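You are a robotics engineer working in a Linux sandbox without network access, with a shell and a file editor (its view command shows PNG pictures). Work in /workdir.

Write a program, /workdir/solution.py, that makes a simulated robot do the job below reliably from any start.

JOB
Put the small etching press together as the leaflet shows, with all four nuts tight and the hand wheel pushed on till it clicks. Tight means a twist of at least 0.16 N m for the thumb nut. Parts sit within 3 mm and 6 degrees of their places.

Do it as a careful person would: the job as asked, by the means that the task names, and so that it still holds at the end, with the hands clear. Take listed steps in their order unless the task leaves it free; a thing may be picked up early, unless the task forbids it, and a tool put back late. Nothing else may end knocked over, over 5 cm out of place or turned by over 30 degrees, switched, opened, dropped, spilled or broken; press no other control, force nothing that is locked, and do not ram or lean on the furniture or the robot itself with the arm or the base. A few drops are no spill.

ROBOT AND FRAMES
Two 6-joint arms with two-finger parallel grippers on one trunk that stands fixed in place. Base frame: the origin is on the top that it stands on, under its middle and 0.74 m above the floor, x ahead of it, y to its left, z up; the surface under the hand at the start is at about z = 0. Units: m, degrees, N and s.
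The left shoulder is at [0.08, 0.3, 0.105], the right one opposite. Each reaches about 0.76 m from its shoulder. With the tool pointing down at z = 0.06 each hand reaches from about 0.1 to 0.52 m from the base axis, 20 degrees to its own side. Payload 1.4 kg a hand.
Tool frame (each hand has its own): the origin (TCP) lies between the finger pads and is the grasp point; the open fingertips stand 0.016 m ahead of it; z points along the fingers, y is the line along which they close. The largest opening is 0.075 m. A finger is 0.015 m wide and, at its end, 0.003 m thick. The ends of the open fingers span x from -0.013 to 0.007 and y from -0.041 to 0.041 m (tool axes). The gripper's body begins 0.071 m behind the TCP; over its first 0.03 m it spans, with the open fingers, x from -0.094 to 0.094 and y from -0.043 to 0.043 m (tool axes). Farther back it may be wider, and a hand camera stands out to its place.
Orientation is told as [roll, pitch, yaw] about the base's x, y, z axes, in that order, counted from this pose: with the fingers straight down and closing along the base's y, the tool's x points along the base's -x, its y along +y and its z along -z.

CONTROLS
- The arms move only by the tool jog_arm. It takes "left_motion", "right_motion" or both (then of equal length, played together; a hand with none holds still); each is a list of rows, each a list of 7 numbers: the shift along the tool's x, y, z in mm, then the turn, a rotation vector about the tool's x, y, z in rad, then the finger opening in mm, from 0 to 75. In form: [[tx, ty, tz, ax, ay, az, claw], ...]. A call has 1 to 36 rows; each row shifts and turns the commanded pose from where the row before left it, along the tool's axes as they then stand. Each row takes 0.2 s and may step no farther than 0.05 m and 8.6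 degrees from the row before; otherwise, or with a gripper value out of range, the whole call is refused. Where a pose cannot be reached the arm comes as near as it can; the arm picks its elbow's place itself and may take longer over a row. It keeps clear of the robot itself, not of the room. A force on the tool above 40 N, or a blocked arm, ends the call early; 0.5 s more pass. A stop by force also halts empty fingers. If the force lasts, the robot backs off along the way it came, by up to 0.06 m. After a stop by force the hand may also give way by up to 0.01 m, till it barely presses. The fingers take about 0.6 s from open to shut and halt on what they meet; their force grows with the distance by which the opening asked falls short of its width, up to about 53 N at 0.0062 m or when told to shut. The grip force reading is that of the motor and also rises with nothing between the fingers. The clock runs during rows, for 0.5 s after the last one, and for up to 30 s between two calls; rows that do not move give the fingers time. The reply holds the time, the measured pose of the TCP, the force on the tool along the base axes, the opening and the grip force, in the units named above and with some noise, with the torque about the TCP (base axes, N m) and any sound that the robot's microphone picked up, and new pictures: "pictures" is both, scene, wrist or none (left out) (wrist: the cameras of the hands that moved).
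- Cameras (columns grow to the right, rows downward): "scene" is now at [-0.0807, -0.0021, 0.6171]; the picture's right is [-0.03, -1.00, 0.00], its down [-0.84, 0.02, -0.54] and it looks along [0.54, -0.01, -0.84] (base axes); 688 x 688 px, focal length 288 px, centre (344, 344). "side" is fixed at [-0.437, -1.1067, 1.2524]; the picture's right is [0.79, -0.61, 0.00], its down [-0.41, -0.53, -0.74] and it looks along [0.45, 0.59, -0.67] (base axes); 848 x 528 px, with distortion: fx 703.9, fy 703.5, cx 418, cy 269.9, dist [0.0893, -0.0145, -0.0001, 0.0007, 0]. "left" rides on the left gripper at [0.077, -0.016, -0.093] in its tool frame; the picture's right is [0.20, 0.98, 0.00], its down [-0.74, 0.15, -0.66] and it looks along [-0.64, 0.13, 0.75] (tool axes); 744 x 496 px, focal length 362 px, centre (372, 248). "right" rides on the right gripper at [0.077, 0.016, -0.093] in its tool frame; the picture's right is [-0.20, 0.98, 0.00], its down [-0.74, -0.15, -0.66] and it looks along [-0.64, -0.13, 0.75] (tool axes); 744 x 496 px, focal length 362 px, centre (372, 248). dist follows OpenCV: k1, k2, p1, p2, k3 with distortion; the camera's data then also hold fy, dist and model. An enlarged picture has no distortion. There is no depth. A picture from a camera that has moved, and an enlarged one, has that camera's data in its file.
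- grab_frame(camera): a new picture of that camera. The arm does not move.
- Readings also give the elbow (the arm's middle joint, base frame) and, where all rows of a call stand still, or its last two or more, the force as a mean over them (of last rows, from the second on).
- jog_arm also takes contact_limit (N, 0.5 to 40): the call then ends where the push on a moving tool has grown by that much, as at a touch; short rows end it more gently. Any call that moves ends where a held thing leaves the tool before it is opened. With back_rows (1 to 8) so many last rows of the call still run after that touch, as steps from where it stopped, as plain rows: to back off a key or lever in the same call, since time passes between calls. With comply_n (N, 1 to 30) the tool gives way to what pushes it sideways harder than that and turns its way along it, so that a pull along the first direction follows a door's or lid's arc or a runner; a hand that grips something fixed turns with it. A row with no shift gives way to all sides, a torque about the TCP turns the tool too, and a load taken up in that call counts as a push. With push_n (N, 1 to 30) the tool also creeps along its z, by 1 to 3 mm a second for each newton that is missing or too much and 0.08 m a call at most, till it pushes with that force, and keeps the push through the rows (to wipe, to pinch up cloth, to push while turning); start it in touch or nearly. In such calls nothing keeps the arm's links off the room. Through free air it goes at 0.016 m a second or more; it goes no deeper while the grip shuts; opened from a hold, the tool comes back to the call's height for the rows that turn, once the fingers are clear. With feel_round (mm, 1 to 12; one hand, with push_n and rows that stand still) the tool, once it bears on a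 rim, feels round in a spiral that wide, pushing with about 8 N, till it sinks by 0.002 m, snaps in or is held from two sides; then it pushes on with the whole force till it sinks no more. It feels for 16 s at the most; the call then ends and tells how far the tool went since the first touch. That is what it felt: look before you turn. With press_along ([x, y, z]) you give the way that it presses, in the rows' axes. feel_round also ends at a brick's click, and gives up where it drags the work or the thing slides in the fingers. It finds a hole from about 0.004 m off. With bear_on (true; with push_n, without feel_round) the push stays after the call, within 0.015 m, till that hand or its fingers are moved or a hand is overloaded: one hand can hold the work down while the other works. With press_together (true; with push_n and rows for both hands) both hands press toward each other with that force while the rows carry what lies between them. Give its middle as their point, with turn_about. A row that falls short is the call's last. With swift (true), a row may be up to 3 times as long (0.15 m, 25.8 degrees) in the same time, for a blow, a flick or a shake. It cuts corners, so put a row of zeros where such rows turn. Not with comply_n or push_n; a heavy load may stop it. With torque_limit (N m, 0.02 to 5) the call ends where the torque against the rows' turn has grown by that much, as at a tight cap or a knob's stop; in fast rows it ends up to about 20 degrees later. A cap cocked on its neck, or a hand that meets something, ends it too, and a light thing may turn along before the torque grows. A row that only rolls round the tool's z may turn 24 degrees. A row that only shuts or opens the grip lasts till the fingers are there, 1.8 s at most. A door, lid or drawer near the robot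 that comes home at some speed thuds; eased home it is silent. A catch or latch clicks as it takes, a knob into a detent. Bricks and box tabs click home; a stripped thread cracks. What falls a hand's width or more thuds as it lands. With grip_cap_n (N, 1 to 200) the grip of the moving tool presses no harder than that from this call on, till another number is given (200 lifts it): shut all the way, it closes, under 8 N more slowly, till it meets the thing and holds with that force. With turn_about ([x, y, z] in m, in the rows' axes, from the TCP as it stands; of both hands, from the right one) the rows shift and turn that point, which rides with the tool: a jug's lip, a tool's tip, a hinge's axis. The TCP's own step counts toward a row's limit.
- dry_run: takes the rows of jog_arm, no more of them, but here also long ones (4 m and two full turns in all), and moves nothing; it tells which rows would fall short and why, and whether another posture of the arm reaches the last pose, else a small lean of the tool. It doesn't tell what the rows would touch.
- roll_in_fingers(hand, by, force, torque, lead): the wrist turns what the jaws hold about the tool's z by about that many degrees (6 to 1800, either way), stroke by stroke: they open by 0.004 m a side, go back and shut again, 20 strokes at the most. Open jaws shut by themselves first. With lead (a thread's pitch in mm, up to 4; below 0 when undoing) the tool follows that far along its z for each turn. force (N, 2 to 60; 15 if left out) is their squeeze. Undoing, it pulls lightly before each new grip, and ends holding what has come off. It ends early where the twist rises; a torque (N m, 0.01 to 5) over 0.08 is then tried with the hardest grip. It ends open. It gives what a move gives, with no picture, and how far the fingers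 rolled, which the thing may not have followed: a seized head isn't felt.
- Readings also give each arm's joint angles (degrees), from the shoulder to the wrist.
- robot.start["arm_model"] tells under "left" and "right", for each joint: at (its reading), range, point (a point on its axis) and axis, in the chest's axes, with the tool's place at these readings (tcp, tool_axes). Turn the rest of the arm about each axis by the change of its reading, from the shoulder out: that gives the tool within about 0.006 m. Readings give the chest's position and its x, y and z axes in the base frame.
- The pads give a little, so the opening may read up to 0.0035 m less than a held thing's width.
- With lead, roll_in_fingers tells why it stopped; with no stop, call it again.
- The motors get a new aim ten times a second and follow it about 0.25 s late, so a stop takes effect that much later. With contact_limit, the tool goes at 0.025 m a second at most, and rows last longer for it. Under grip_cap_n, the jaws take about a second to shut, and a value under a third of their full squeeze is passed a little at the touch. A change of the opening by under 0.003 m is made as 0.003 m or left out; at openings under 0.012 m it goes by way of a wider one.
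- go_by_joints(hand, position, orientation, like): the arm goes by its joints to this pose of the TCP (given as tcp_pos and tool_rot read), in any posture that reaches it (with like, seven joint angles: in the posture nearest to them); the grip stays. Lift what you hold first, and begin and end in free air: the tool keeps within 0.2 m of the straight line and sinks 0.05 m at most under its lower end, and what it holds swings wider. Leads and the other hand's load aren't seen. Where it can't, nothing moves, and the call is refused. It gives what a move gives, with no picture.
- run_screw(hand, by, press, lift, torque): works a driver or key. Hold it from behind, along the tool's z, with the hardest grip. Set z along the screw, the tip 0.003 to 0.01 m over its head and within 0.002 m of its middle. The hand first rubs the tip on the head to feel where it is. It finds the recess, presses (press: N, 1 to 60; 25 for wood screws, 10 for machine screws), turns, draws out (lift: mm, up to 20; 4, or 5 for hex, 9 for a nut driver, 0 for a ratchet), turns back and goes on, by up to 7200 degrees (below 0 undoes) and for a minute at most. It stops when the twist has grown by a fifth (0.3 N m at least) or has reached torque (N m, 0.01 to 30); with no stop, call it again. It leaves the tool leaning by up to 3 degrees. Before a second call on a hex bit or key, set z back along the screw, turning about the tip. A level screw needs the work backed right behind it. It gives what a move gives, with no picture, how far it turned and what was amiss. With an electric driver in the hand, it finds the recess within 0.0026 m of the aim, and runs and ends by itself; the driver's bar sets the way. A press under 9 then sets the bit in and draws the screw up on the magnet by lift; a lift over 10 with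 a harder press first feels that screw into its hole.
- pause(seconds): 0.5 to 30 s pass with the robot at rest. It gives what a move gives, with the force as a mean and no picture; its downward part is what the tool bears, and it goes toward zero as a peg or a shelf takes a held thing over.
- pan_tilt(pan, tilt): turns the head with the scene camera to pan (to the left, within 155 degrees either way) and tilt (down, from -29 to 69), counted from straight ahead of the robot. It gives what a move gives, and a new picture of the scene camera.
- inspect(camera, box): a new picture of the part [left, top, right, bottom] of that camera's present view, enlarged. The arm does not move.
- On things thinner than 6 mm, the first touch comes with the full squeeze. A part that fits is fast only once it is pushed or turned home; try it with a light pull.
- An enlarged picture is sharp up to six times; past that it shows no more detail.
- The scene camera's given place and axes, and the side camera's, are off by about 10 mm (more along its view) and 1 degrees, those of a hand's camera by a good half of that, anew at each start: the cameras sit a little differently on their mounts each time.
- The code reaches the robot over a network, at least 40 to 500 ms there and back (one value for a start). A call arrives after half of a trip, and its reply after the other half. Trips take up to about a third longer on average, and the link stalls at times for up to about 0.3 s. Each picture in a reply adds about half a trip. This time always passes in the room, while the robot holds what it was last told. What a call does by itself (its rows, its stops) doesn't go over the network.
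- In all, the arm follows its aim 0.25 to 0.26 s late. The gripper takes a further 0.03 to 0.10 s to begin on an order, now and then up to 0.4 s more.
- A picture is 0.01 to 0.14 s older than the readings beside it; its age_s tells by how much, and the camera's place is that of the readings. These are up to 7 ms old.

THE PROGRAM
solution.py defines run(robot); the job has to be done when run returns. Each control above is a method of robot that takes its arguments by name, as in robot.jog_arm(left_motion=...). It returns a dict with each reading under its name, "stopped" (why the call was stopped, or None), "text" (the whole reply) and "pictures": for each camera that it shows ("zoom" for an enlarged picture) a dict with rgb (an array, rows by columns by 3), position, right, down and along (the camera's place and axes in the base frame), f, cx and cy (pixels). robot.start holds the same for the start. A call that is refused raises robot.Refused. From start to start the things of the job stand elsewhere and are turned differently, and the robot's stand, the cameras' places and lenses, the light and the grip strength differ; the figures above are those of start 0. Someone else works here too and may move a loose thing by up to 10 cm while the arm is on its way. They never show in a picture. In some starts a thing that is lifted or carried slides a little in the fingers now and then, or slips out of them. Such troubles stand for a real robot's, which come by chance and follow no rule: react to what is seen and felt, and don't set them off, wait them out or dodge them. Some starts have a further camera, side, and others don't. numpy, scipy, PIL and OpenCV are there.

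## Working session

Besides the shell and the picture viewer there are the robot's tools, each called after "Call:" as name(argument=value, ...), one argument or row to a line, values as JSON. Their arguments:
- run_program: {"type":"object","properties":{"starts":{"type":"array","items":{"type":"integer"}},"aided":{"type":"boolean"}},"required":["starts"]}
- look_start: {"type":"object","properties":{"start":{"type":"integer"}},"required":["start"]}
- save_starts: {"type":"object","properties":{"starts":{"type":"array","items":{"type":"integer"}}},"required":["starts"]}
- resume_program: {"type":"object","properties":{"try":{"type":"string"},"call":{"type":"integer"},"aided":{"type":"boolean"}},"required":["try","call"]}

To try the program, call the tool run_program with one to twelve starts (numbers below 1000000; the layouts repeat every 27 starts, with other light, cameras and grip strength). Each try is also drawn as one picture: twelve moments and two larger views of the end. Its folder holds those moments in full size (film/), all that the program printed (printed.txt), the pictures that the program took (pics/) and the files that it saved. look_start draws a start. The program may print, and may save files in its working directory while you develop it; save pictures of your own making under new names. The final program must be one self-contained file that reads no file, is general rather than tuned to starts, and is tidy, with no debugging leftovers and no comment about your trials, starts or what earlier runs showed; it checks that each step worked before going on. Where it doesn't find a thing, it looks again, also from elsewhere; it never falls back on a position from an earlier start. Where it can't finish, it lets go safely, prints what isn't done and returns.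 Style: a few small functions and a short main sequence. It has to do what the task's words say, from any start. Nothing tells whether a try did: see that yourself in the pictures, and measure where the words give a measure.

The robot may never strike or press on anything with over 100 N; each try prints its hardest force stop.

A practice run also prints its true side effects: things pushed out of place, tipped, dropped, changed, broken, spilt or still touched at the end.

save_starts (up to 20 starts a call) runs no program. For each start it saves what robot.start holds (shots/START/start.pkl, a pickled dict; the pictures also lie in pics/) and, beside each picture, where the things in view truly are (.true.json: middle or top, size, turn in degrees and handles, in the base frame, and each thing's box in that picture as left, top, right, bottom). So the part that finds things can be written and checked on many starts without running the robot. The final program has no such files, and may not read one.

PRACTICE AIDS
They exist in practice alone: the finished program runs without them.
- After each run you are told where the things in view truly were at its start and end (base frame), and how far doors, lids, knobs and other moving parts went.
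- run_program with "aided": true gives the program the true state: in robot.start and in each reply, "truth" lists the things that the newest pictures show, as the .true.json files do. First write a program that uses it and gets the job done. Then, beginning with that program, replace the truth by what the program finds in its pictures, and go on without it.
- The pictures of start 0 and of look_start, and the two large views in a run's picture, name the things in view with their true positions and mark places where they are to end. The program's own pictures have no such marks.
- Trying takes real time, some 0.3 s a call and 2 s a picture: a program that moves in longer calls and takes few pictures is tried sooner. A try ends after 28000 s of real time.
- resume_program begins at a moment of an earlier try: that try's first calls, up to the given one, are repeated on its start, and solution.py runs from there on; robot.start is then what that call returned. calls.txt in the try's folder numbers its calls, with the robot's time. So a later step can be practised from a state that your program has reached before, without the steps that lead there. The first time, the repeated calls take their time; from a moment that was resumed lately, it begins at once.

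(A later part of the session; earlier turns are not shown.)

```bash
cd /workdir/dev; cat p_6part.py
```

```text
# ---------------------------------------------------------------- taking and laying in

class Part(NamedTuple):
    name: str
    side: str
    seat: np.ndarray  # in the frame
    grips: list  # in the part: the one for mounting it, then makeshifts
    width: float  # mm, between the fingers
    clear: float  # over the seat: where it clears the frame,
    rim: float  # where it meets its guides,
    slack: float  # and where it may be let go
    turns: int = 2  # in how many turns about its z it looks the same
    force: float = 200
    aim: tuple = (0, 0, 0)  # mm off the seat in the frame, to allow for how it is shifted on its way in and later

    @property
    def shape(self):
        return SHAPES[self.name]

    @property
    def grip(self):
        return self.grips[0]

    @property
    def properly(self):
        """The same part without the makeshift grips, but for those that set it upright."""
        return self._replace(grips=[self.grip] + [grip for grip in self.grips if grip[2, 2] > -.7])

    @property
    def guided(self):
        return self.rim > .01


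def across(height, depth, leans):
    """Grips across a round part, at these angles to its axis; the steep ones are for a part that has tipped over."""
    return [pinch(0, 0, height, 0, lean) @ shift(z=depth) for lean in leans]


LOWER_ROLLER = Part('lower roller', 'left', shift(z=.0245), [pinch(0, .0095, -.004, -90, 13)], 28, .1, .066, .014)
BED = Part('bed plate', 'left', shift(z=.0385), [pinch(.054, 0, -.002, 0, 8)], 56, .078, .004, .002, aim=(.8, .6, 0))
FELT = Part('felt', 'right', shift(z=.0445), [pinch(.047, 0, -.001, 0)], 52, .07, .001, .007, force=12, aim=(.2, .5, 0))
TOP_ROLLER = Part('top roller', 'left', shift(z=.0625), [pinch(0, .002 * y, -.004, -90 * y, 10) for y in (1, -1)],
                  28, .064, .028, .004, turns=1, aim=(0, -.8, 0))
BARS = [Part('bearing bar', 'right', shift(0, y, .0775), [pinch(0, 0, .002, 0, 8)], 16, .044, .022, .004, aim=(x, 0, 0))
        for y, x in ((.041, .7), (-.041, .2))]
NUTS = [Part('thumb nut', 'right', shift(x, y, .0875),
             across(.009, .0045, (0, -15, 15, -30, 30, -57, 57)) + across(.0065, .003, (-143, 143)),
             22.6, .032, .0125, .0085, turns=24) for y in (.041, -.041) for x in (.026, -.026)]
WHEEL = Part('hand wheel', 'left', shift(0, .0535, .0625) @ spin('x', -90) @ spin('z', -90),
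             across(.0225, .008, [-35]) + across(.0225, .0055, (0, -15, 15, 35, -57, 57)) + across(.021, .003, (-143, 143)),
             56, .05, .0175, .005, turns=24, aim=(0, 0, 1.7))
OFF_BED = pinch(.051, 0, .0025, 0)  # a grip on the felt that keeps the fingertips above the bed plate
UNDERSIDES = {'thumb nut': ((5.2, 0), (9.3, 4.1)), 'hand wheel': ((7.5, -2), (2.5, -2))}  # a bright and a dark ring


def holds(arm, part):
    return arm.claw == 0 and -4 < arm.width - part.width < 3


def turned(part, at):
    return [at @ spin('z', 360 * k / part.turns) for k in range(part.turns)]


def match_part(view, part, at, ways, tries):
    """Like match. An underside that would face the camera counts for the pose if its rings show, or else against it."""
    seen, score = match(view, part.shape, at, ways, tries)
    eye = apply(inv(seen), view.pose[:3, 3])
    if part.name in UNDERSIDES and eye[2] < -.3 * norm(eye):
        bright, dark = (np.median(view.colours_at(apply(seen, MM * drum([ring])))[:, 0]) for ring in UNDERSIDES[part.name])
        score += .15 if bright > 2 * dark else -.15
    return seen, score


def see_lying(job, arm, part, at, spread):
    """A part's pose in a new picture; round parts may lie in any way."""
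    def fit(guess):
        ways = np.vstack([freedom(guess, guess, (6, 6, 1.5), turns), freedom(guess, view.pose, 2, .7)])
        found, merit = match_part(view, part, guess, ways * spread, int(300 * spread ** 2) + 100)
        return found, merit * (abs(part.shape.foot(found)[2] - part.shape.foot(at)[2]) < .02)
    view, turns = arm.view([(job.built, job.frame_for(arm))]), (3, 3, 0) if part.turns > 2 else (.7, .7, 4)
    seen, score = fit(at)
    if part.turns > 2 and spread > 1 and score < .95:
        seen, score = best([(seen, score + .03)] + [fit(guess) for guess in ways_to_lie(part.shape, at)])
        seen = seen @ spin('z', yaw_of(inv(seen) @ at))
    if score < .5:
        raise Trouble(f'the {part.name} is not where it was')
    return seen


def turned_over(part):
    """The half turn that leaves a round part's widest band where it is."""
    band = part.shape.corners[norm(part.shape.corners[:, :2], axis=1) > .49 * part.width * MM]
    return shift(z=2 * band[:, 2].mean()) @ spin('y', 180)


def see_held(arm, view, part, either_way_up=False):
    guesses = [arm.pose @ arm.held] + ([arm.pose @ arm.held @ turned_over(part)] if either_way_up else [])
    seen, score = best(match_part(view, part, at, freedom(at, arm.pose, (2, .4, 2), (.7, 4, .7)), 200) for at in guesses)
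    if score < .3:
        raise Trouble(f'the {part.name} is not seen in the fingers')
    arm.held = inv(arm.pose) @ seen
    view.blockers.append((part.shape, seen))


def slant(part, grip):
    """By how many degrees a grip differs from the one for mounting."""
    return norm(gap(part.grip, grip)[3:]) / DEG


def well_held(arm, part):
    """Whether a part sits straight enough in the fingers, and not so deep that they would land before it."""
    return slant(part, inv(arm.held)) < 12 and gap(part.grip, inv(arm.held))[2] > -4 * MM


def off_rim(job, at, radius):
    """A pose moved to that side of a tray's rim on which a part that seems to overlap it must lie."""
    for tray in job.trays:
        place = apply(inv(tray), at[:3, 3])[:2]
        axis, beyond = np.abs(place).argmax(), np.abs(place).max() - .124
        at = shift(*tray[:3, axis] * np.sign(place[axis] * beyond) * max(radius - abs(beyond), 0)) @ at
    return at


def grips(job, arm, part, at):
    """The turns of a part and grips on it with their merit, best first: room for the hand in an easy posture."""
    def rate(turn, grip):
        tool = at @ turn @ grip
        askew = (max(10 * tool[2, 2] + 7.9, 0) + max(8 * abs(tool[2, 1]) - 1.2, 0)) * (part.turns > 2)
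        if askew > .8:  # the hand or a fingertip would meet the table
            return turn, grip, -np.inf
        failed = sum(norm(gap(tool, other) / (.03, .03, .03, .5, .5, .5)) < 1 for other in job.tried)
        space = min(room(posts, apply(beside @ turn @ grip, hand)).min(), .008)
        return turn, grip, 100 * space - askew - arm.strain(tool) - min(slant(part, grip) / 40, 1) - .5 * failed
    half, posts, beside = part.width / 2 + 6, job.posts(), off_rim(job, at, .013)
    hand = MM * np.array(box((-10, -6, 6), np.linspace(-half - 3, half + 3, 17), (13,)) +
                         box((-27, 7), (-half - 6, half + 6), (-13,)) + box((-55, 7), (-half - 6, half + 6), (-44,)) +
                         box((-90, -45, 0, 50, 95), (-43, 0, 43), (-75,)))
    return sorted((rate(turn, grip) for turn in turned(part, np.eye(4)) for grip in part.grips), key=lambda it: -it[2])


def gets_at(job, arm, tool, margin=.012):
    """Whether the hand can come down to a noted pose, and a little to each side, without meeting the robot."""
    tool, sides = job.offset(arm) @ tool, margin * np.array([(-1, 0), (0, 1), (1, 0), (0, -1)])
    around = [shift(*side, z) @ tool for z in (.025, -margin / 2) for side in sides]
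    return arm.clears([shift(z=.07) @ tool @ shift(x=.02), *around])


def best_grip(job, arm, part, at):
    options = [option for option in grips(job, arm, part, at) if option[2] > -np.inf]
    for margin, (turn, grip, _) in itertools.product((.012, .004), options[:60]):
        if gets_at(job, arm, at @ turn @ grip, margin):
            return turn, grip
    job.tried += [at] * 2
    raise Trouble(f'the {arm.side} hand does not get at the {part.name}')


def size_up(job, arm, part, at):
    """Hover over a part till it is clear how it lies; gives its pose, turned to suit, and the grip for it."""
    for _ in range(4):
        turn, grip = best_grip(job, arm, part, at)
        job.tried.append(at @ turn @ grip)
        at = job.offset(arm) @ at
        arm.travel(shift(z=.07) @ at @ turn @ grip @ shift(x=.02), HIGH)
        seen = see_lying(job, arm, part, at, 2.5)
        note('SIZE', part.name, fmt(untwist(seen)), 'tilt', round(np.arccos(min(seen[2, 2], 1)) / DEG), 'slant', round(slant(part, grip)))
        if seen[:3, 2] @ at[:3, 2] > .98:
            return seen @ turn, grip
        at = inv(job.offset(arm)) @ seen
        job.tried.pop()
    raise Trouble(f'it is not clear how the {part.name} lies')


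def way_up(at):
    """The turn about a part's y, along which the fingers close, that brings its z nearest to straight up."""
    return spin('y', np.arctan2(at[2, 0], at[2, 2]) / DEG)


def take(job, arm, part, at):
    """Pick a part up; leaves its pose in the tool with the arm."""
    def look():
        nonlocal seen
        seen = see_lying(job, arm, part, seen, 1)
        return seen @ up @ shift(z=.018)
    opening = min(part.width + 11, 75)
    job.use(arm).grip(opening)
    seen, grip = size_up(job, arm, part, at)
    up = way_up(seen)
    arm.held = inv(grip) @ up
    arm.travel(along(seen @ up, .025) @ seen @ grip, min(seen[2, 3] + .07, HIGH))
    arm.steer(look, 1.5 * MM, 5)
    for gain in (1, 1.5):
        height = arm.miss(seen @ up)[2]
        if not -3 * MM < height < MM:
            arm.line(along(seen @ up, -gain * height) @ arm.pose, .003, False)
    note('GRASP', part.name, fmt(arm.miss(seen @ up)))
    arm.held = shift(y=-(inv(arm.pose) @ seen)[1, 3]) @ inv(arm.pose) @ seen
    arm.grip(0, part.force)
    if not holds(arm, part) or arm.width > part.width + .7:
        arm.grip(opening)
        raise Trouble(f'the fingers do not close on the {part.name} alone')
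    job.tried.pop()
    arm.line(along(seen @ up, .03) @ arm.pose)
    see_held(arm, arm.view(), part, part.name in ROUND and well_held(arm, part))
    note('HELD', fmt(gap(inv(grip), arm.held)))


def hover(job, arm, part):
    """Go over a part's seat; gives the seat, turned as it suits the arm."""
    frame = job.frame_for(arm)
    seat = min(turned(part, part.seat), key=lambda at: arm.strain(frame @ at @ shift(z=part.rim) @ inv(arm.held)))
    above = frame @ seat @ shift(z=part.clear) @ inv(arm.held)
    job.use(arm).travel(above, max(above[2, 3], .125))
    job.brought = part
    return seat


def lay_in(job, arm, part):
    """Aim the held part at its guides and feel it down them; where it lands on their rim, try again."""
    def look(height, aim=part.aim):
        view = arm.view()
        see_held(arm, view, part)
        return job.see_frame(arm, view) @ shift(*MM * np.array(aim)) @ seat @ shift(z=height)
    seat, near = hover(job, arm, part), part.rim + .0045
    goal = arm.steer(lambda: look(part.clear), 3.5 * MM, 3) @ shift(z=-part.clear)
    for x, y in [(0, 0), (0, 0), (.6, 0), (-.6, 0), (0, .5), (0, -.5), (1.1, .3), (-1.1, -.3), (.6, -.5), (-.6, .5)]:
        arm.slide(goal, near + .006, .006, arm.miss(goal)[2] > near)
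        goal = arm.steer(lambda: look(near) @ shift(x * MM, y * MM), .7 * MM) @ shift(z=-near)
        if part.seat[2, 3] > .07:
            arm.dip(arm.miss(goal)[2] - part.rim + .004)
        arm.lower(goal)
        miss = arm.miss(look(0, (0, 0, 0)))
        note('LOW', part.name, fmt(miss))
        if miss[2] < part.slack and norm(miss[:2]) < (6 if part.guided else 1.2) * MM:
            return
    raise Trouble(f'the {part.name} does not go in')


def let_go(arm, part, away):
    arm.relax()
    arm.grip(min(part.width + 12, 75))
    arm.line(away @ arm.pose, free=False)


def free_spot(job, part, rest, users):
    """A pose in the open at which a part suits these users (an arm and the part with its grips), the last one most."""
    def space(at):
        beyond = max(arm.distance(at) for arm, _ in users) - .45
        return min(room(posts, apply(at, spine)).min() - half.min(), .025) - max(beyond, 0)

    def plan(spot):
        at = spot @ rest
        choices = [(arm, *grips(job, arm, it._replace(turns=min(it.turns, 8)), at)[0]) for arm, it in users]
        merit = sum(choice[3] for choice in choices) + 100 * space(spot) - 3 * abs(users[-1][0].distance(at) - .23)
        return merit, at, [(arm, at @ turn @ grip) for arm, turn, grip, _ in choices]
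    posts = np.vstack([job.posts(), *((x, y, .002, z) for x, y, z in job.clutter)])
    posts[posts[:, 3] > .05, 2] += .015
    half = np.abs(part.shape.corners[:, :2]).max(0)
    spine = np.outer(np.linspace(-1, 1, 5), [*half - half.min(), 0])
    grid = box(np.arange(.14, .36, .01), np.arange(-.42, .42, .01), range(0, 360 // min(part.turns, 8), 45))
    scatter = np.random.default_rng(0).uniform
    spots = sorted((flat(x, y, 0, yaw) for x, y, yaw in grid), key=lambda at: scatter(0, .003) - space(at))[:200]
    plans = sorted((plan(at) for at in spots), key=lambda it: -it[0])
    return next((at for _, at, tools in plans[:80] if all(gets_at(job, *tool) for tool in tools)), plans[0][1])


def resting(arm, part):
    """How a held part can be left: upright if the hand can lean that far, or else on its side or upside down.

    Where the hand's lean falls a little short, the part counts as held less steeply and tips the rest of the way.
    """
    lean = np.arctan2(-arm.held[0, 2], -arm.held[2, 2]) / DEG
    tip = 90 * np.sign(lean) * np.digitize(abs(lean), (100, 160))
    most = 47 if tip and part.name == 'hand wheel' else 37
    fall = lean - tip - np.clip(lean - tip, -most, most)
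    arm.held = shift(z=.011) @ spin('y', -fall) @ shift(z=-.011) @ arm.held
    return part.shape.laid(spin('y', tip))


def put_down(job, arm, part, takers=()):
    """Set a held part down in the open, where the takers can get at it; gives its pose."""
    rest = resting(arm, part)
    held = part._replace(grips=[inv(arm.held)], turns=part.turns if abs(rest[2, 2]) > .5 else 1)
    if any(taker is not arm for taker, _ in takers):
        arm.park(30)
    spot = free_spot(job, held, rest, [(arm, held), *takers])
    goal, up = job.offset(arm) @ spot @ grips(job, arm, held, spot)[0][0], way_up(rest)
    note('PUT', fmt(untwist(goal)))
    job.use(arm).travel(shift(z=.02) @ goal @ inv(arm.held), HIGH)
    arm.held = arm.held @ up
    arm.lower(goal @ up)
    at = inv(job.offset(arm)) @ upright(arm.pose @ arm.held, goal[2, 3]) @ inv(up)
    let_go(arm, part, shift(z=.05))
    return at


def see_seat(job, arm, part, spread=1):
    """Where the part lies in the frame, and how well it is seen there."""
    view = arm.view()
    frame = job.see_frame(arm, view)
    view.blockers.append((job.built, frame))
    seat = frame @ part.seat
    seen, score = match(view, part.shape, seat, freedom(seat, seat, (2, 2, 3), (1, 1, 2)) * spread, 400 * spread ** 2)
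    return inv(frame) @ seen, score


def seated(part, at, height=.0035):
    miss = untwist(inv(part.seat) @ at)
    return norm(miss[:2]) < (2.5 if part.guided else 1.8) * MM and abs(miss[2]) < height and norm(miss[3:]) < 4 * DEG


# ---------------------------------------------------------------- the bed plate, which rolls at a touch

ENDS = [Shape([box((a, b), (-y, y), z)], [box((-b, a), (-y, y), z)])  # of the bed plate and the felt, in the frame
        for a, b, y, z in ((62, 100, 28, (37.7, 43.7)), (30, 55, 26, (44.3, 48.3)))]


def bed_shifts(job, arm, ends):
    """How far these ends are seen to lie off their places, along the frame."""
    view = arm.view()
    frame = job.see_frame(arm, view)
    view.blockers.append((SHAPES['frame'], frame))
    fits = [match(view, end, frame, freedom(frame, frame, (5, 1.2, 0), (0, 0, .6))) for end in ends]
    note('BED', *[(fmt(gap(np.eye(4), inv(frame) @ seen)), round(float(score), 2)) for seen, score in fits])
    return np.array([(inv(frame) @ seen)[0, 3] for seen, score in fits if score > .7] or [0])


def slide_bed(job, arm, ends, off):
    """Grip the bed plate and push it along, harder each time, till the ends are seen in their places."""
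    above = arm.steer(lambda: job.see_frame(arm, arm.view()) @ shift(z=.05), 1.5 * MM, 5)
    arm.slide(above, -.05, .006, True)
    arm.grip(0)
    goal = arm.pose
    try:
        for _ in range(5):
            if abs(off) > .7 * MM:
                goal = shift(*above[:3, 0] * -off) @ goal
                arm.line(goal, MM, False)
                off = bed_shifts(job, arm, ends).mean()
    finally:
        let_go(arm, BED, shift(z=.05))


def centre_bed(job, arm=None, ends=ENDS):
    """See that the bed plate lies in the middle with the felt on it, and slide it back there if it does not."""
    arm = job.use(arm or min(job.arms, key=lambda arm: arm.distance(job.frame)))
    arm.grip(BED.width + 12)
    arm.held = inv(shift(x=.004) @ BED.seat @ BED.grip)
    for _ in range(5):
        arm.travel(job.frame_for(arm) @ shift(z=.07) @ inv(arm.held), HIGH)
        offs = bed_shifts(job, arm, ends)
        if np.abs(offs).max() < 2 * MM or abs(offs.mean()) < MM:
            return
        slide_bed(job, arm, ends, offs.mean())
    raise Trouble('the bed plate does not stay in the middle')
```

```bash
cd /workdir/dev; cat p_3arm.py p_4find.py
```

```text
# ---------------------------------------------------------------- arms

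HIGH = .14  # the tool clears the frame at this height
JOINTS = [0, 1, 3, 4, 5, 6]
FRICTION = np.array([.69, 1.32, 1.13, 1.18, 1.33, .9]) * DEG  # how far the command leads a moving joint
PLAY = np.array([.21, .06, .05, .06, .19, .09]) * DEG  # how far its reading leads it
RUN_UP = np.array([.9, .8, 1, -1, 1.7, 1.2]) * DEG  # a shorter move sticks and jumps
STIFFNESS = np.array([75, 80, 80, 10, 10, 6])  # N m per radian
LIKELY_ERRORS = (.01, .01, .01, .04, .04, .05, .008, .008, .004)  # of the joints' zeros and the shoulder's place


def ease(count):
    return .5 - .5 * np.cos(np.linspace(0, np.pi, count + 1)[1:])


class Arm:
    """One arm. Joint angles count as the motors do; poses are the true ones, as far as they are known."""

    def __init__(self, robot, side):
        self.robot, self.side = robot, side
        model, chest = robot.start['arm_model'][side], np.array(robot.start['chest position'])
        self.home = np.radians(model['at'])[JOINTS]
        self.low, self.high = (np.radians(model['range'])[JOINTS] + (2.5 * DEG, -2.5 * DEG)).T
        self.points, self.axes = np.array(model['point'])[JOINTS] + chest, np.array(model['axis'])[JOINTS]
        self.tool = pose(Rotation.from_matrix(np.transpose(model['tool_axes'])).as_matrix(), model['tcp'] + chest)
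        self.errors, self.sightings, self.frame, self.held = np.zeros(9), [], None, np.eye(4)
        self.command, self.bias, self.claw, self.adrift = self.home, np.zeros(6), 75, False
        self.read(robot.start)
        self.command = self.aim = self.q
        self.mount = inv(self.chain(self.q)[0]) @ camera_pose(robot.start['pictures'][side])

    def chain(self, q):
        """The tool's pose by the motors, and its Jacobian."""
        at, axes, points = np.eye(4), [], []
        for turn, axis, point in zip(rot(self.axes * (q - self.home)[:, None]), self.axes, self.points):
            axes.append(at[:3, :3] @ axis)
            points.append(apply(at, point))
            at = at @ pose(turn, point - turn @ point)
        at = at @ self.tool
        return at, np.vstack([np.cross(axes, at[:3, 3] - points).T, np.transpose(axes)])

    def solve(self, goal, q, low=-np.inf, high=np.inf):
        """Joint angles for a pose; at a joint's end the tool leans rather than miss the place."""
        weight = np.array([1, 1, 1, .03, .03, .03])
        for _ in range(40):
            at, jacobian = self.chain(q)
            miss, jacobian, free = weight * gap(at, goal), jacobian * weight[:, None], np.ones(6, bool)
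            for _ in range(2):
                used = jacobian * free
                step = np.linalg.solve(used.T @ used + 1e-7 * np.eye(6), used.T @ miss)
                free &= ~((q >= high) & (step > 0) | (q <= low) & (step < 0))
            q = np.clip(q + step * .3 / max(.3, np.abs(step).max()), low, high)
            if np.abs(step).max() < 1e-5:
                break
        return q

    def place(self, q, errors=None):
        errors = self.errors if errors is None else errors
        return shift(*errors[6:]) @ self.chain(q + errors[:6])[0]

    def joints(self, goal, near=None):
        offset = self.errors[:6]
        near = self.posture(goal) if near is None else near
        return self.solve(shift(*-self.errors[6:]) @ goal, near + offset, self.low + offset, self.high + offset) - offset

    def distance(self, at):
        return norm(at[:2, 3] - self.points[0, :2])

    def reaches(self, goal):
        return norm(gap(self.place(self.joints(goal)), goal) / (.002, .002, .002, .04, .04, .04)) < 1

    def strain(self, goal):
        """How awkward a pose is: a rolled wrist counts a little, joints at their ends count a lot."""
        q = self.joints(goal)
        ends = np.maximum(6 * DEG - np.minimum(q - self.low, self.high - q), 0).sum()
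        return .1 * q[5] ** 2 + 5 * ends + 30 * norm(gap(self.place(q), goal) * (10, 10, 10, 1, 1, 1))

    def posture(self, goal):
        """Rough joint angles for a pose, with the elbow up."""
        out = goal[:3, 3] - .1 * goal[:3, 2] - self.points[0]
        bearing, heading = np.arctan2(out[1], out[0]), np.arctan2(-goal[0, 1], goal[1, 1])
        roll = wrap((heading - bearing) / DEG) * DEG
        return np.array([bearing * np.sign(self.axes[0, 2]), .2, 1.6, 1.2, np.pi / 2, -roll * np.sign(self.axes[0, 2])])

    @property
    def pose(self):
        return self.place(self.q)

    def read(self, reply):
        turn = Rotation.from_euler('xyz', reply[self.side + '_tool_rot'], degrees=True).as_matrix()
        at = pose(turn, reply[self.side + '_tcp_pos']) @ spin('y', 180)
        q = self.solve(at, np.radians(reply[self.side + '_joint angles'])[JOINTS])
        self.q = q - PLAY * np.clip((self.command - q - self.bias) / (FRICTION - PLAY), -1, 1)
        self.width, self.reply = reply[self.side + '_width'] / MM, reply

    def learn(self, frame):
        """Fit the joints' offsets so that the frame, seen from many postures, stands upright and in one place."""
        in_tool = inv(self.pose) @ frame
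        self.sightings = [s for s in self.sightings if np.abs(s[0] - self.q).max() > 4 * DEG][-11:] + [(self.q, in_tool)]

        def misses(errors):
            seen = np.array([gap(upright(frame), self.place(q, errors) @ at) for q, at in self.sightings])
            seen -= seen.mean(0) * (1, 1, 0, 0, 0, 1)
            return np.r_[np.ravel(seen / (MM, MM, MM, .005, .005, .012)), errors / LIKELY_ERRORS]
        self.errors = least_squares(misses, self.errors, loss='soft_l1', x_scale=.01, max_nfev=8).x
        return self.pose @ in_tool

    def rows(self, commands):
        """Rows for jog_arm that pass through these commanded joint angles, and the angles of each row."""
        steps = [self.command]
        for command in commands:
            change = gap(self.chain(steps[-1])[0], self.chain(command)[0])
            count = int(max(norm(change[:3]) / .04, norm(change[3:]) / .135)) + 1
            steps += list(np.linspace(steps[-1], command, count + 1)[1:])
        return self.moves(steps), steps[1:]

    def moves(self, steps):
        poses = [self.chain(q)[0] for q in steps]
        moves = [untwist(inv(a) @ b) / (MM, MM, MM, 1, 1, 1) for a, b in zip(poses, poses[1:])]
        return [[*move.tolist(), float(self.claw)] for move in moves]

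    def clears(self, goals):
        """Whether the arm can go through these poses without meeting the robot itself."""
        angles = [self.joints(goal) for goal in goals]
        rows = self.moves([*np.linspace(self.command, angles[0], 13), *angles[1:]])
        return 'fall short' not in self.robot.dry_run(**{self.side + '_motion': rows})['text']

    def send(self, commands, **options):
        rows, steps = self.rows(commands)
        for k in range(0, len(rows), 36):
            reply = self.robot.jog_arm(**{self.side + '_motion': rows[k:k + 36]}, **options)
            self.command = steps[k:k + 36][-1]
            self.read(reply)
            if reply['stopped'] or 'out of reach' in reply['text']:
                self.lose_track()
                raise Trouble(f"the {self.side} arm was stopped ({reply['stopped'] or 'out of reach'})")

    def lose_track(self):
        self.command, self.bias, self.adrift = self.q, np.zeros(6), True

    def reset(self):
        """In free air: make sure of the command, which the robot changes by itself at a stop or a release."""
        if np.abs(self.bias).max() > 2.2 * DEG:
            self.lose_track()
        if self.adrift:
            self.go_by_joints(self.command)

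    def go_by_joints(self, command):
        at, self.adrift = self.chain(command)[0] @ spin('y', 180), False
        with contextlib.suppress(self.robot.Refused):
            reply = self.robot.go_by_joints(
                hand=self.side, position=at[:3, 3].tolist(), like=self.reply[self.side + '_joint angles'],
                orientation=Rotation.from_matrix(at[:3, :3]).as_euler('xyz', degrees=True).tolist())
            self.command = command
            self.read(reply)

    def rise(self):
        """Go straight up, or by the joints where that fails, as when a stop has left one of them past its end."""
        goal = shift(z=max(HIGH - self.pose[2, 3], 0)) @ self.pose
        try:
            self.line(goal, free=False)
        except Trouble:
            self.go_by_joints(self.joints(goal, self.q))

    def follow(self, path, free=True, **options):
        """Move through these joint angles, each joint led by its friction and its load."""
        start, commands = self.q, []
        lead, way, anchor = np.clip(self.command - start - self.bias, -.6 * FRICTION, .6 * FRICTION), np.zeros(6), start
        idle = np.abs(np.array(path) - start).max(0) < .2 * DEG
        for q in path:
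            moves = (np.abs(q - anchor) > .03 * DEG) & ~idle
            way, anchor = np.where(moves, np.sign(q - anchor), way), np.where(moves, q, anchor)
            lead = np.where(moves, way * FRICTION, lead)
            commands.append(np.clip(anchor + self.bias + lead, self.low - 2 * DEG, self.high + 2 * DEG))
        self.send(commands, **options)
        went = free & (np.abs(np.array(path) - path[-1]).max(0) > .7 * DEG)
        self.bias = self.bias + went * np.clip(.6 * (self.command - self.q - lead - self.bias), -.7 * DEG, .7 * DEG)
        self.aim = np.where(idle, self.aim, self.command - lead - self.bias)

    def line(self, goal, step=.01, free=True):
        start, path = self.pose, [self.q]
        change = gap(start, goal)
        for share in ease(int(max(norm(change[:3]) / step, norm(change[3:]) / step / 7)) + 3):
            path.append(self.joints(between(start, goal, share), path[-1]))
        self.follow(path[1:], free)

    def miss(self, goal):
        """Where the held thing is, seen from its goal."""
        return untwist(inv(goal) @ self.pose @ self.held)

    def run_up(self, q, run):
        """Come to these angles from one side, so that the friction is the same each time."""
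        count = int(np.abs(q - run - self.q).max() / .03) + 3
        self.follow([self.q + (q - run - self.q) * share for share in ease(count)] + list(np.linspace(q - run, q, 7)[1:]))

    def approach(self, goal):
        q = self.joints(goal @ inv(self.held), self.q)
        run = np.linalg.solve(self.chain(q)[1], np.r_[goal[:3, 2] * -.006, 0, 0, 0])
        self.run_up(q, np.where(np.abs(run) > .5 * DEG, np.sign(run) * np.maximum(np.abs(run), np.abs(RUN_UP)), RUN_UP))
        if norm(gap(self.pose, self.place(q))[:3]) > .014:
            raise Trouble(f'the {self.side} hand is held up')

    def nudge(self, goal):
        """Make good the held thing's sideways miss with the wrist alone."""
        at, jacobian = self.chain(self.q + self.errors[:6])
        speeds = jacobian[:3] + np.cross(jacobian[3:].T, at[:3, :3] @ self.held[:3, 3]).T
        slopes = np.vstack([goal[:3, :2].T @ speeds, goal[:3, 2] @ jacobian[3:]])
        change = np.r_[0, 0, 0, np.linalg.solve(slopes[:, 3:], -self.miss(goal)[[0, 1, 5]])]
        moves = np.abs(change) > np.array([1, 1, 1, .08, .08, .4]) * DEG
        self.run_up(np.where(moves, self.aim + .6 * change, self.q), RUN_UP * moves)

    def steer(self, look, within, tries=14):
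        """Bring the held thing to the goal that look() finds in each new picture, that closely across its z."""
        for _ in range(tries):
            goal = look()
            miss = self.miss(goal)
            note('STEER', fmt(miss))
            if max(norm(miss[:2]), abs(miss[2]), norm(miss[3:5]) * .07) > max(2.5 * MM, within):
                self.approach(goal)
            elif norm(miss[[0, 1, 5]] * (1, 1, .025)) > within:
                self.nudge(goal)
            else:
                return goal
        return look()

    def dip(self, depth):
        """Go down by the shoulder alone, which is straight down at the height of the studs."""
        change = np.eye(6)[1] * -depth / self.chain(self.q)[1][2, 1]
        self.follow(np.linspace(self.q, self.q + change, 7)[1:], False)

    def slide(self, goal, height, step=.002, free=False):
        """Take the held thing straight to a height over its goal."""
        self.line(goal @ shift(z=height) @ inv(self.held), step, free)

    def lower(self, goal):
        """Take the held thing toward its goal until it bears on something; gives the height that is left."""
        while True:
            height = self.miss(goal)[2]
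            step = np.clip(height + .004, .004, .01)
            self.slide(goal, height - step)
            left = self.miss(goal)[2]
            note('LOWER', fmt(self.miss(goal)))
            if height - left < .3 * step or left < -.002:
                return left

    def swing(self, goal):
        change = self.joints(goal) - self.q
        count = int(np.abs(change / (.07, .07, .07, .1, .1, .12)).max()) + 4
        self.follow([self.q + change * share for share in ease(count)])

    def travel(self, goal, height):
        """Go up to a height, over, and down to the goal."""
        def raised(at):
            return shift(z=max(0, height - at[2, 3])) @ at
        if self.pose[2, 3] < height - .01:
            self.line(raised(self.pose), .02)
        self.reset()
        self.swing(raised(goal))
        if goal[2, 3] < height - MM:
            self.line(goal, .02)

    def drag(self, goals):
        """Take a load along: the command leads by more and more, until the joints keep up."""
        last = self.q
        for goal in goals + goals[-1:] * 8:
            if norm(gap(self.pose, goals[-1]) / (.007, .007, 1, 1, 1, .04)) < 1:
                return
            lead, last = self.command - last + .7 * (last - self.q), self.joints(goal, self.q)
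            self.send([np.clip(last + np.clip(lead, -.25, .25), self.low, self.high)])

    def park(self, outward=85):
        bearing = outward if self.side == 'left' else -outward
        self.travel(flat(*self.points[0, :2], 0, bearing) @ pinch(.26, 0, .135, 0), HIGH)

    def relax(self):
        """Take the push out of the command."""
        self.bias = np.zeros(6)
        for _ in range(2):
            self.send(np.linspace(self.command, self.q, 3)[1:])

    def grip(self, opening, force=200):
        self.claw, self.adrift = opening, self.adrift or self.claw == 0
        with contextlib.suppress(Trouble):
            self.send([self.command], grip_cap_n=force)

    def view(self, blockers=()):
        picture = self.robot.grab_frame(camera=self.side)['pictures'][self.side]
        return View(picture, self.pose @ self.mount, [(finger_shape(round(self.width)), self.pose), *blockers])

    def find_fingers(self):
        """Measure where the camera sits on the hand."""
        view = self.view()
        view.blockers = []
        seen, score = match(view, finger_shape(round(self.width, 1)), self.pose, freedom(self.pose, view.pose, 5, .5), 800)
        if score > .8:
            self.mount = inv(seen) @ view.pose
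        return score > .8


# ---------------------------------------------------------------- finding things

# Against the table's: log of red to green, of blue to green and of brightness; then how far each strays.
COLOURS = {
    'table': (0, 0, -.15, .08, .06, .25), 'shade': (.2, -.1, -1.8, .2, .16, .5), 'brown': (.3, -.09, -.85, .13, .09, .4),
    'blue': (-.49, .41, -1.25, .22, .15, .6), 'grey': (-.06, .12, -1.1, .1, .08, .7),
    'green': (-.24, 0, -1, .1, .1, .45), 'white': (-.07, .13, .3, .08, .07, .2),
    'brass': (.15, -.6, -.5, .15, .25, .8), 'red': (.78, .06, -.55, .3, .12, .6),
}
LOOKS = {  # the sets of colours that it may show, the height at which it lies, and the height of its middle
    'frame': (['blue', 'blue green white'], 0, .02), 'tray': (['brown shade green white brass red'], 0, .01),
    'bed plate': (['green'], .013, .016), 'felt': (['white'], .013, .015), 'hand wheel': (['red'], .003, .025),
    'bearing bar': (['brass'], .016, .022), 'lower roller': (['grey', 'grey white table'], .019, .019),
    'thumb nut': (['grey', 'grey shade'], .003, .011),
}
ROUND = {'thumb nut': .8, 'hand wheel': .7}  # a poorer fit than this may mean that it does not stand upright
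TABLE = np.dstack(np.meshgrid(np.arange(.62, 0, -MM), np.arange(.64, -.68, -MM), 0, indexing='ij'))


def ways_to_lie(shape, at):
    """How else a round part may lie there: upright, on a tray's rim, tipped over, on its side or upside down."""
    tilts = [(0, 0), (180, 0), *itertools.product((26, 46, 90), range(0, 360, 45))]
    return [shape.laid(spin('z', turn) @ spin('x', tilt) @ spin('z', -turn), shape.foot(at)) for tilt, turn in tilts]


class Overhead(View):
    """Pictures taken from one place, redrawn as one that looks straight down, and sorted by colour."""

    def __init__(self, views):
        eye, rgb = views[0].pose[:3, 3], np.zeros(TABLE.shape, np.uint8)
        for view in views:
            cv2.remap(view.rgb, np.float32(view.pixels(TABLE)), None, cv2.INTER_LINEAR, rgb, cv2.BORDER_TRANSPARENT)
        cy, cx, _ = (TABLE[0, 0] - eye) / MM + .5
        super().__init__(dict(rgb=rgb, f=eye[2] / MM, cx=cx, cy=cy), flat(*eye, -90) @ spin('x', 180))
        red, green, blue = np.log(self.smooth[::2, ::2] + 3).transpose(2, 0, 1)
        tint, self.open = np.dstack([red - green, blue - green, (red + green + blue) / 3]), rgb[::2, ::2].max(2)
        shown = tint[self.open > 0]
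        tint -= np.median(shown[shown[:, 2] > np.quantile(shown[:, 2], .6)], 0)
        costs = [(((tint - c[:3]) / c[3:]) ** 2 / 2 + np.log(c[3:])).sum(2) for c in COLOURS.values()]
        self.colours = np.array(list(COLOURS))[np.argmin(costs, 0)]

    def cells(self, points):
        return tuple(np.clip(np.int32(self.pixels(points) / 2 + .5)[..., ::-1], 0, np.subtract(self.open.shape, 1)).T)

    def cover(self, points):
        """Look for nothing more where these points appear."""
        cv2.fillConvexPoly(self.open, cv2.convexHull(np.int32(self.pixels(points) / 2 + .5)), 0)

    def sunk(self, seen, height):
        """A pose set upright and moved along the line of sight to a height."""
        eye = self.pose[:3, 3]
        return flat(*eye + (seen[:3, 3] - eye) * (eye[2] - height) / (eye[2] - seen[2, 3]), yaw_of(seen))

    def blobs(self, name, count):
        """Poses at which a thing's footprint covers its colour and its surroundings do not, and how well."""
        (colours, height, middle), corners, merits = LOOKS[name], SHAPES[name].corners, []
        size, eye = int(norm(corners[:, :2], axis=1).max() / .002) + 6, self.pose[:3, 3]
        patches = [np.float32(np.isin(self.colours, some.split())) for some in colours]
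        for yaw in range(0, 180, 10):
            inside = np.zeros((2 * size + 1,) * 2, np.float32)
            outline = size - apply(spin('z', yaw), corners)[:, 1::-1] / .002
            cv2.fillConvexPoly(inside, cv2.convexHull(np.int32(outline.round())), 1)
            ring = cv2.dilate(inside, np.ones((9, 9))) - inside
            kernel = inside / inside.sum() - ring / ring.sum()
            merits.append(np.max([cv2.filter2D(patch, -1, kernel) for patch in patches], 0))
        places = eye + (TABLE[::2, ::2] - eye) * (eye[2] - middle) / (self.f * MM)
        merit = np.max(merits, 0) * (self.open > 0) * (np.abs(places[..., :2] - (.3, 0)) < (.24, .62)).all(2)
        for _ in range(count):
            cell = np.unravel_index(merit.argmax(), merit.shape)
            if merit[cell] > .15:
                yield flat(*places[cell][:2], height, 10 * np.argmax([m[cell] for m in merits])), merit[cell]
            merit[norm(places - places[cell], axis=2) < size * .0015] = 0

    def fit(self, shape, guess, spread=1, lean=0):
        ways = np.vstack([freedom(guess, guess, (4 * spread, 4 * spread, 0), (lean, lean, 4 * spread)),
                          freedom(guess, shift(*self.pose[:3, 3]), (0, 0, 10), 0)])
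        return match(self, shape, guess, ways, 200 * spread ** 2)

    def trays(self):
        fits = [best(self.fit(SHAPES['tray'], guess @ spin('z', turn), 2) for turn in (0, 30, -30))
                for guess, _ in self.blobs('tray', 3)]
        return [self.sunk(seen, 0) for seen, score in fits if score > .5]

    def clutter(self, tray):
        """The points in a tray at which something other than its floor shows."""
        points = apply(tray, MM * np.array(box(range(-110, 111, 4), range(-110, 111, 4), (10,))))
        return points[~np.isin(self.colours[self.cells(points)], ('brown', 'shade'))]

    def find(self, name, count):
        """The likeliest poses of a kind of part, by colour and edges together."""
        shape, nut, fits, found = SHAPES[name], name == 'thumb nut', [], []
        for guess, merit in self.blobs(name, count and count + 4):
            seen, score = self.fit(shape, guess)
            if score < ROUND.get(name, 0):
                seen, score = best([(seen, score + .05)] + [self.fit(shape, at, 1, 6) for at in ways_to_lie(shape, guess)])
            fits.append((seen, merit + score))
        for seen, merit in sorted(fits, key=lambda fit: -fit[1]):
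            free = self.open[self.cells(apply(seen, shape.corners.mean(0)))]
            if free and merit > (1.4 if nut else 1.2) and len(found) < count:
                self.cover(apply(seen, shape.corners))
                found.append(self.sunk(shape.laid(np.eye(4), shape.foot(seen)) if name in ROUND else seen, LOOKS[name][1]))
        return found

    def parts(self, names):
        """The poses of these parts by their names. The top roller is told by its brass collar."""
        kinds = [name.replace('top', 'lower') for name in names]
        found = {name: self.find(name, kinds.count(name)) for name in LOOKS if name not in ('frame', 'tray')}
        collar = MM * np.array(box(range(-8, 9, 2), range(48, 58, 2), (5,)))
        rollers, found['lower roller'], found['top roller'] = found['lower roller'], [], []
        for at in rollers:
            ends = (at, at @ spin('z', 180))
            at, brass = best((end, (self.colours[self.cells(apply(end, collar))] == 'brass').sum()) for end in ends)
            found['top roller' if brass > 3 else 'lower roller'].append(at)
        return {name: places if len(places) <= names.count(name) else [] for name, places in found.items()}


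def label_side(view, frame):
    """How much more of the yellow WHEEL SIDE label lies on the blue base toward the frame's +y than toward its -y."""
    points = MM * np.array(box(range(-20, 21, 2), (50.5, -50.5), (6.8,)))
    points = points[~SHAPES['frame'].hides(apply(inv(frame), view.pose[:3, 3]), points)]
    cells = np.int32(view.pixels(apply(frame, points)).round())
    shown = ((cells >= 0) & (cells < view.size)).all(1)
    red, _, blue = view.smooth[cells[shown, 1], cells[shown, 0]].T
    return np.sign(red - blue) @ np.sign(points[shown, 1])


def head_view(robot, arms):
    """The table in three enlarged pictures of the head's camera, without the shoulders."""
    scene, tiles = View(robot.pan_tilt(pan=0, tilt=57)['pictures']['scene']), []
    for y in (.38, -.02, -.42):
        half = .4 * scene.f
        middle = np.clip(scene.pixels(np.array([.27, y, 0])), half, scene.size - half)
        tiles.append(robot.inspect(camera='scene', box=np.int32([*middle - half, *middle + half]).tolist()))
    table = Overhead([View(tile['pictures']['zoom']) for tile in tiles])
    for arm in arms:
        for piece in (drum([(45, 0), (45, 150)]), box((-35, 35), (-100, 100), (0,))):
            table.cover(MM * np.array(piece) + arm.points[0] * (1, 1, 0))
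    return table
```

```bash
cd /workdir/dev; cat p_5job.py p_9main.py
```

```text
# ---------------------------------------------------------------- what is known of the table

class Job:
    """The frame with what is mounted on it, and the loose things."""

    def __init__(self, robot, parts):
        self.robot, self.todo = robot, list(parts)
        self.left, self.right = self.arms = Arm(robot, 'left'), Arm(robot, 'right')
        self.frame, self.built, self.trays, self.clutter, self.loose = None, SHAPES['frame'], [], [], {}
        self.drift = np.eye(4)  # from where the head sees things to where they are noted
        self.noted = None  # the frame's pose among the noted things
        self.busy, self.brought, self.tried = None, None, []

    def other(self, arm):
        return self.right if arm is self.left else self.left

    def use(self, arm):
        """Get the other arm out of the way."""
        if self.busy not in (None, arm):
            self.busy.park()
        self.busy = arm
        return arm

    def frame_for(self, arm):
        return self.frame if arm.frame is None else arm.frame

    def offset(self, arm):
        """From where things are noted to where this arm finds them."""
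        return shift(*gap(self.noted, self.frame_for(arm))[:2])

    def see_frame(self, arm, view, spread=1.):
        """The frame's pose in a picture of this arm, which also teaches the arm its errors."""
        guess = self.frame_for(arm)
        ways = np.vstack([freedom(guess, guess, (8, 8, 0), (0, 0, 3)), freedom(guess, view.pose, 3, 1.5)]) * spread
        seen, score = match(view, self.built, guess, ways, int(400 * spread ** 2) + 100)
        if score < .5:
            if spread > 3:
                raise Trouble('the frame is not where it was')
            self.frame_moved(guess)
            return self.see_frame(arm, view, 3.5)
        arm.frame = arm.learn(seen)
        view.move(arm.pose @ arm.mount)
        self.frame = upright(arm.frame)
        return arm.frame

    def frame_moved(self, to):
        self.frame = upright(to)
        for arm in self.arms:
            arm.frame, arm.sightings = None, []

    def posts(self, for_frame=False):
        """What stands about, as rows of x, y, radius and height. The frame keeps off the trays, a hand off their rims."""
        tray = np.array(box(np.linspace(-.124, .124, 32), np.linspace(-.124, .124, 32), (0,)))
        tray = tray[for_frame | (np.abs(tray).max(1) > .12)]
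        posts = [(*place[:2], .003, .02) for at in self.trays for place in apply(at, tray)]
        posts += [(.03, 0, .05, 1)] + [post for y in (1, -1) for post in ((.08, y * .3, .08, 1), (.06, y * .23, .04, .004))]
        for name, places in self.loose.items():
            posts += [(*at[:2, 3], .012 if name == 'thumb nut' else .028, at[2, 3] + .032) for at in places]
        for x, y, _ in [] if for_frame else box(np.linspace(-.08, .08, 9), (-.035, 0, .035), (0,)):
            posts.append((*apply(self.noted, (x, y, 0))[:2], .022, .11 if abs(x) < .03 else .055))
        return np.array(posts)


def room(posts, points):
    """How far points are from the posts that stand as high as they."""
    apart = norm(points[:, None, :2] - posts[:, :2], axis=2) - posts[:, 2]
    return np.where(points[:, 2:] < posts[:, 3], apart, 1).min(1)


def find_frame(job, table):
    known = [] if job.frame is None else [inv(job.drift) @ job.frame]
    guesses = known + [guess @ spin('z', turn) for guess, _ in table.blobs('frame', 2) for turn in (0, -25, 25)]
    seen, score = best(table.fit(job.built, guess, 2) for guess in guesses)
    if score < .5:
        raise Trouble('the frame is not to be seen')
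    table.cover(apply(seen, job.built.corners))
    table.move(shift(z=-seen[2, 3]) @ table.pose)  # the frame's size tells how high the camera is
    ends = (upright(seen), upright(seen) @ spin('z', 180))
    seen = max(ends, key=lambda at: label_side(table, at) + 10 * guesses[0][:3, 0] @ at[:3, 0] * len(known))
    if known and norm(gap(known[0], seen) / (.045, .045, 1, 1, 1, .15)) < 1:
        job.drift = shift(*gap(seen, job.frame)[:3])
    else:
        job.frame_moved(job.drift @ seen)
    job.noted = job.frame


def survey(job, outward=85):
    """Park the arms and find the frame, the trays and the parts that are still loose."""
    for arm in job.arms:
        arm.park(outward)
    table, job.busy = head_view(job.robot, job.arms), None
    find_frame(job, table)
    trays = [job.drift @ at for at in table.trays()]
    job.trays = trays + [old for old in job.trays if all(norm(gap(old, at)[:2]) > .2 for at in trays)]
    job.clutter = [point for at in job.trays for point in apply(job.drift, table.clutter(inv(job.drift) @ at))]
    found = table.parts([part.name for part in job.todo])
    job.loose = {name: [job.drift @ at for at in places] for name, places in found.items()}
    note('SURVEY', fmt(untwist(job.frame)), fmt(untwist(job.drift)), len(job.trays), {k: [(a[:2, 3] * 1e3).round().tolist() for a in v] for k, v in job.loose.items() if v})


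def seek(job, name):
    """A loose part's pose. Looks for it with the arms here and there, then through the hands' cameras."""
    for outward in (85, 110, 20):
        if not job.loose[name]:
            survey(job, outward)
    for arm, outward in itertools.product(job.arms, (60, 30, 0, -30, -60)):
        if not job.loose[name]:
            job.use(arm).park(outward)
            table = Overhead([arm.view()])
            table.cover(apply(job.frame_for(arm), job.built.corners))
            job.loose[name] = [inv(job.offset(arm)) @ at for at in table.parts([part.name for part in job.todo])[name]]
    if not job.loose[name]:
        raise Trouble(f'no {name} is to be seen')
    return job.loose[name].pop(0)


# ---------------------------------------------------------------- the frame

def frame_station(job):
    """The free spot nearest to the one where both arms reach down onto the frame, wheel side to the left."""
    rim, posts = np.array(box(np.linspace(-.1, .1, 9), (-.055, 0, .055), (0,))), job.posts(True)
    grid = box(np.arange(.21, .245, .01), np.arange(-.15, .15, .005), (0,))
    spots = [shift(x + max(y / 2, -y - .065, 0), y) for x, y, _ in grid]
    return max(spots, key=lambda at: 20 * min(room(posts, apply(at, rim)).min(), .015) - norm(at[:2, 3] - (.21, -.03)))


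def frame_route(job, station):
    """Poses of the frame on its way: to a spot with room, round, and on to the station."""
    spots = np.array(box(np.arange(.2, .3, .01), np.arange(-.2, .21, .005), (0,)))
    spot = spots[np.argmax(5 * np.minimum(room(job.posts(True), spots), .13) - norm(spots - station[:3, 3], axis=1)), :2]
    yaw, route = yaw_of(job.frame), [job.frame]
    for stop in ([flat(*spot, 0, yaw), shift(*spot)] if abs(yaw) > 20 else []) + [station]:
        start = route[-1]
        change = gap(start, stop)
        count = int(max(norm(change[:3]) / .015, norm(change[3:]) / .13)) + 1
        route += [between(start, stop, (k + 1) / count) for k in range(count)]
    return route


def best_hold(job, route):
    """The arm and the grip on an end wall that take the frame farthest along its route."""
    def progress(hold):
        arm, grip = hold
        tools = [at @ grip for at in route]
        away = [arm.distance(tool) for tool in tools]
        good = [arm.reaches(tool) and .15 < tool[0, 3] < .43 and far > .19 and abs(arm.joints(tool)[5]) < 1.85
                for tool, far in zip(tools, away)]
        count = (good + [False]).index(False)
        return count, -max(away[:count + 1])
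    holds = [(arm, pinch(x, 0, .017, heading)) for arm in job.arms for x in (.0796, -.0796) for heading in (90, -90)]
    hold = max(holds, key=progress)
    return *hold, route[:progress(hold)[0]]


def drag_frame(job, route):
    """Take the frame along its route as far as one hold goes, and see where it has got to."""
    arm, grip, route = best_hold(job, route)
    if len(route) < 2:
        raise Trouble('no arm reaches the frame')
    job.use(arm).grip(45)
    arm.travel(shift(z=.105) @ job.frame @ grip, HIGH)
    view = arm.view()
    frame = job.see_frame(arm, view, 3)
    note('LABEL', label_side(view, frame))
    if label_side(view, frame) < -8:
        return job.frame_moved(frame @ spin('z', 180))
    arm.line(shift(z=.04) @ frame @ grip)
    frame = job.see_frame(arm, arm.view())
    arm.line(frame @ grip)
    arm.grip(0)
    held = inv(frame) @ arm.pose
    if 7 < arm.width < 13:
        with contextlib.suppress(Trouble):
            arm.drag([shift(z=MM) @ at @ held for at in route[1:]])
    arm.relax()
    arm.grip(40)
    job.frame_moved(arm.pose @ inv(held))
    arm.line(shift(z=.105) @ job.frame @ grip, .02)
    job.see_frame(arm, arm.view(), 2)


def calibrate(job, arm):
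    """Look at the frame from two postures."""
    job.use(arm).grip(75)
    for heading, lean in ((-80 if arm.side == 'left' else 80, 15), (0, 8)):
        arm.travel(job.frame @ spin('z', heading) @ pinch(.025, 0, .13, 0, lean), HIGH)
        job.see_frame(arm, arm.view(), 2)
        note('CAL', np.degrees(arm.errors[:6]).round(1), arm.errors[6:] * 1e3)


def place_frame(job):
    """Bring the frame to where both arms reach down onto it, and let them measure it there."""
    station = frame_station(job)
    for within in np.linspace(.018, .035, 7):
        miss = gap(job.frame, station)
        note('FRAME', fmt(miss), tr(robot_log, 'press frame'))
        if norm(miss[:2]) < within and abs(miss[5]) < 7 * DEG:
            calibrate(job, job.right)
            calibrate(job, job.left)
            return survey(job)
        drag_frame(job, frame_route(job, station))
    raise Trouble('the frame could not be brought within reach')


# ---------------------------------------------------------------- the job

def share_out(job):
    """Where the frame had to stand off to one side, the arm on that side lays in every part but the wheel."""
    def give(part):
        turn_round = part is TOP_ROLLER and side != part.side
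        return part._replace(side=side, grips=part.grips[::-1] if turn_round else part.grips)
    if not -.075 < job.frame[1, 3] < .03:
        side = 'left' if job.frame[1, 3] > 0 else 'right'
        job.todo = [part if part is WHEEL else give(part) for part in job.todo]


def left_in_frame(job, arm, part):
    """The pose of a part that was brought to the frame and is not seen anywhere else."""
    if job.brought is part and len(job.loose[part.name]) < sum(other.name == part.name for other in job.todo):
        arm.held = inv(part.grip)
        hover(job, arm, part)
        at, score = see_seat(job, arm, part, 3)
        note('LEFT IN', fmt(gap(part.seat, at)), round(score, 2))
        return at if score > .65 else None


def at_hand(job, arm, at):
    """Whether a place is nearer to this arm than to the other, or else within easy reach and clear of the pole."""
    return arm.distance(at) < max(job.other(arm).distance(at), .43 * (at[0, 3] > .15))


def fetcher(job, arm, part, at):
    """The arm that takes a part from where it lies. After two failures there, the other has a turn if it reaches."""
    first, second = (arm, job.other(arm)) if at_hand(job, arm, at) else (job.other(arm), arm)
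    failures = sum(norm(gap(at, tool)[:2]) < .07 for tool in job.tried)
    return second if failures % 4 > 1 and grips(job, second, part, at)[0][2] > -2 else first


def fetch(job, arm, part):
    """Take a part up, unless it turns out to sit in its place already; the other arm brings what is too far."""
    other = job.other(arm)
    if not holds(other, part):
        at = left_in_frame(job, arm, part)
        if at is None:
            if job.busy and not all(at_hand(job, arm, at) for at in job.loose[part.name][:1]):
                survey(job)
            at = seek(job, part.name)
        elif seated(part, at, part.slack if part.name == 'thumb nut' else .003):
            return False
        else:
            at = inv(job.offset(arm)) @ arm.frame @ at
            part = part._replace(grips=[OFF_BED]) if part.name == 'felt' else part
        if fetcher(job, arm, part, at) is other:
            take(job, other, part._replace(grips=[*part.grips[1:], part.grip]) if part is WHEEL else part, at)
    if holds(other, part):
        at = put_down(job, other, part, [(arm, part.properly)])
    take(job, arm, part, at)
    return True


def regrip(job, arm, part, doubtful):
    """Set a part down and take it anew until it sits right in the fingers, which also turns a tipped one up."""
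    for _ in range(5):
        if well_held(arm, part) and not doubtful:
            return
        take(job, arm, part.properly, put_down(job, arm, part, [(arm, part.properly)]))
        doubtful = False
    raise Trouble(f'the {part.name} does not come straight into the fingers')


def mount(job):
    """Bring the next part to its seat, make it fast, and see that it sits right."""
    part = job.todo[0]
    arm = getattr(job, part.side)
    still_held = holds(arm, part)
    if still_held or fetch(job, arm, part):
        regrip(job, arm, part, still_held)
        lay_in(job, arm, part)
        if part is WHEEL:
            push_home(job)
    if part.name == 'thumb nut':
        tighten(job, arm, part)
    let_go(arm, part, along(job.frame @ part.seat, min(part.clear, .06)))
    if part.name == 'felt':
        centre_bed(job, arm, ENDS[:1])
    at, score = see_seat(job, arm, part)
    note('SEAT', part.name, fmt(gap(part.seat, at)), round(score, 2), tr(robot_log, part.name), tr(robot_log, 'press frame'))
    if score < .5 or not seated(part, at):
        raise Trouble(f'the {part.name} does not sit right')
    job.built = job.built.plus(part.shape, at)
    job.todo, job.tried = job.todo[1:], []


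def withdraw(job):
    """After trouble: take the hands back and up, with the part if it is still held."""
    for arm in job.arms:
        arm.adrift = True
        with contextlib.suppress(Trouble):
            arm.relax()
            if job.todo and holds(arm, job.todo[0]):
                arm.line(along(arm.pose @ arm.held, .025) @ arm.pose, free=False)
            elif arm.claw == 0:
                arm.grip(min(arm.width + 12, 75))
        arm.rise()


def persist(step, job):
    """Do a step; after trouble, look at everything anew and try again."""
    for attempt in range(8):
        try:
            if attempt:
                withdraw(job)
                survey(job)
            return step(job)
        except (Trouble, job.robot.Refused) as trouble:
            print(f'{trouble}; looking again')
            note('TROUBLE', trouble)
            last = trouble
    raise Trouble(last)


def wake(job):
    """Let each hand's camera measure its own place, then look at the table."""
    for arm in job.arms:
        for outward in (15, 0, 35):
            arm.park(outward)
            if arm.find_fingers():
                break
    survey(job)


def clear_hands(job):
    """Set down what is still held, and park both arms."""
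    withdraw(job)
    for arm in job.arms:
        if job.todo and holds(arm, job.todo[0]):
            put_down(job, arm, job.todo[0])
        arm.park()


def run(robot):
    job = Job(robot, [LOWER_ROLLER, BED, FELT, TOP_ROLLER, *BARS, *NUTS, WHEEL])
    try:
        persist(wake, job)
        persist(place_frame, job)
        share_out(job)
        while job.todo:
            persist(mount, job)
        persist(centre_bed, job)
        print('The press is put together.')
    except Trouble as trouble:
        print(f"Stopped: {trouble}. Not done: {', '.join(part.name for part in job.todo) or 'the last check'}.")
    with contextlib.suppress(Trouble):
        persist(clear_hands, job)
```

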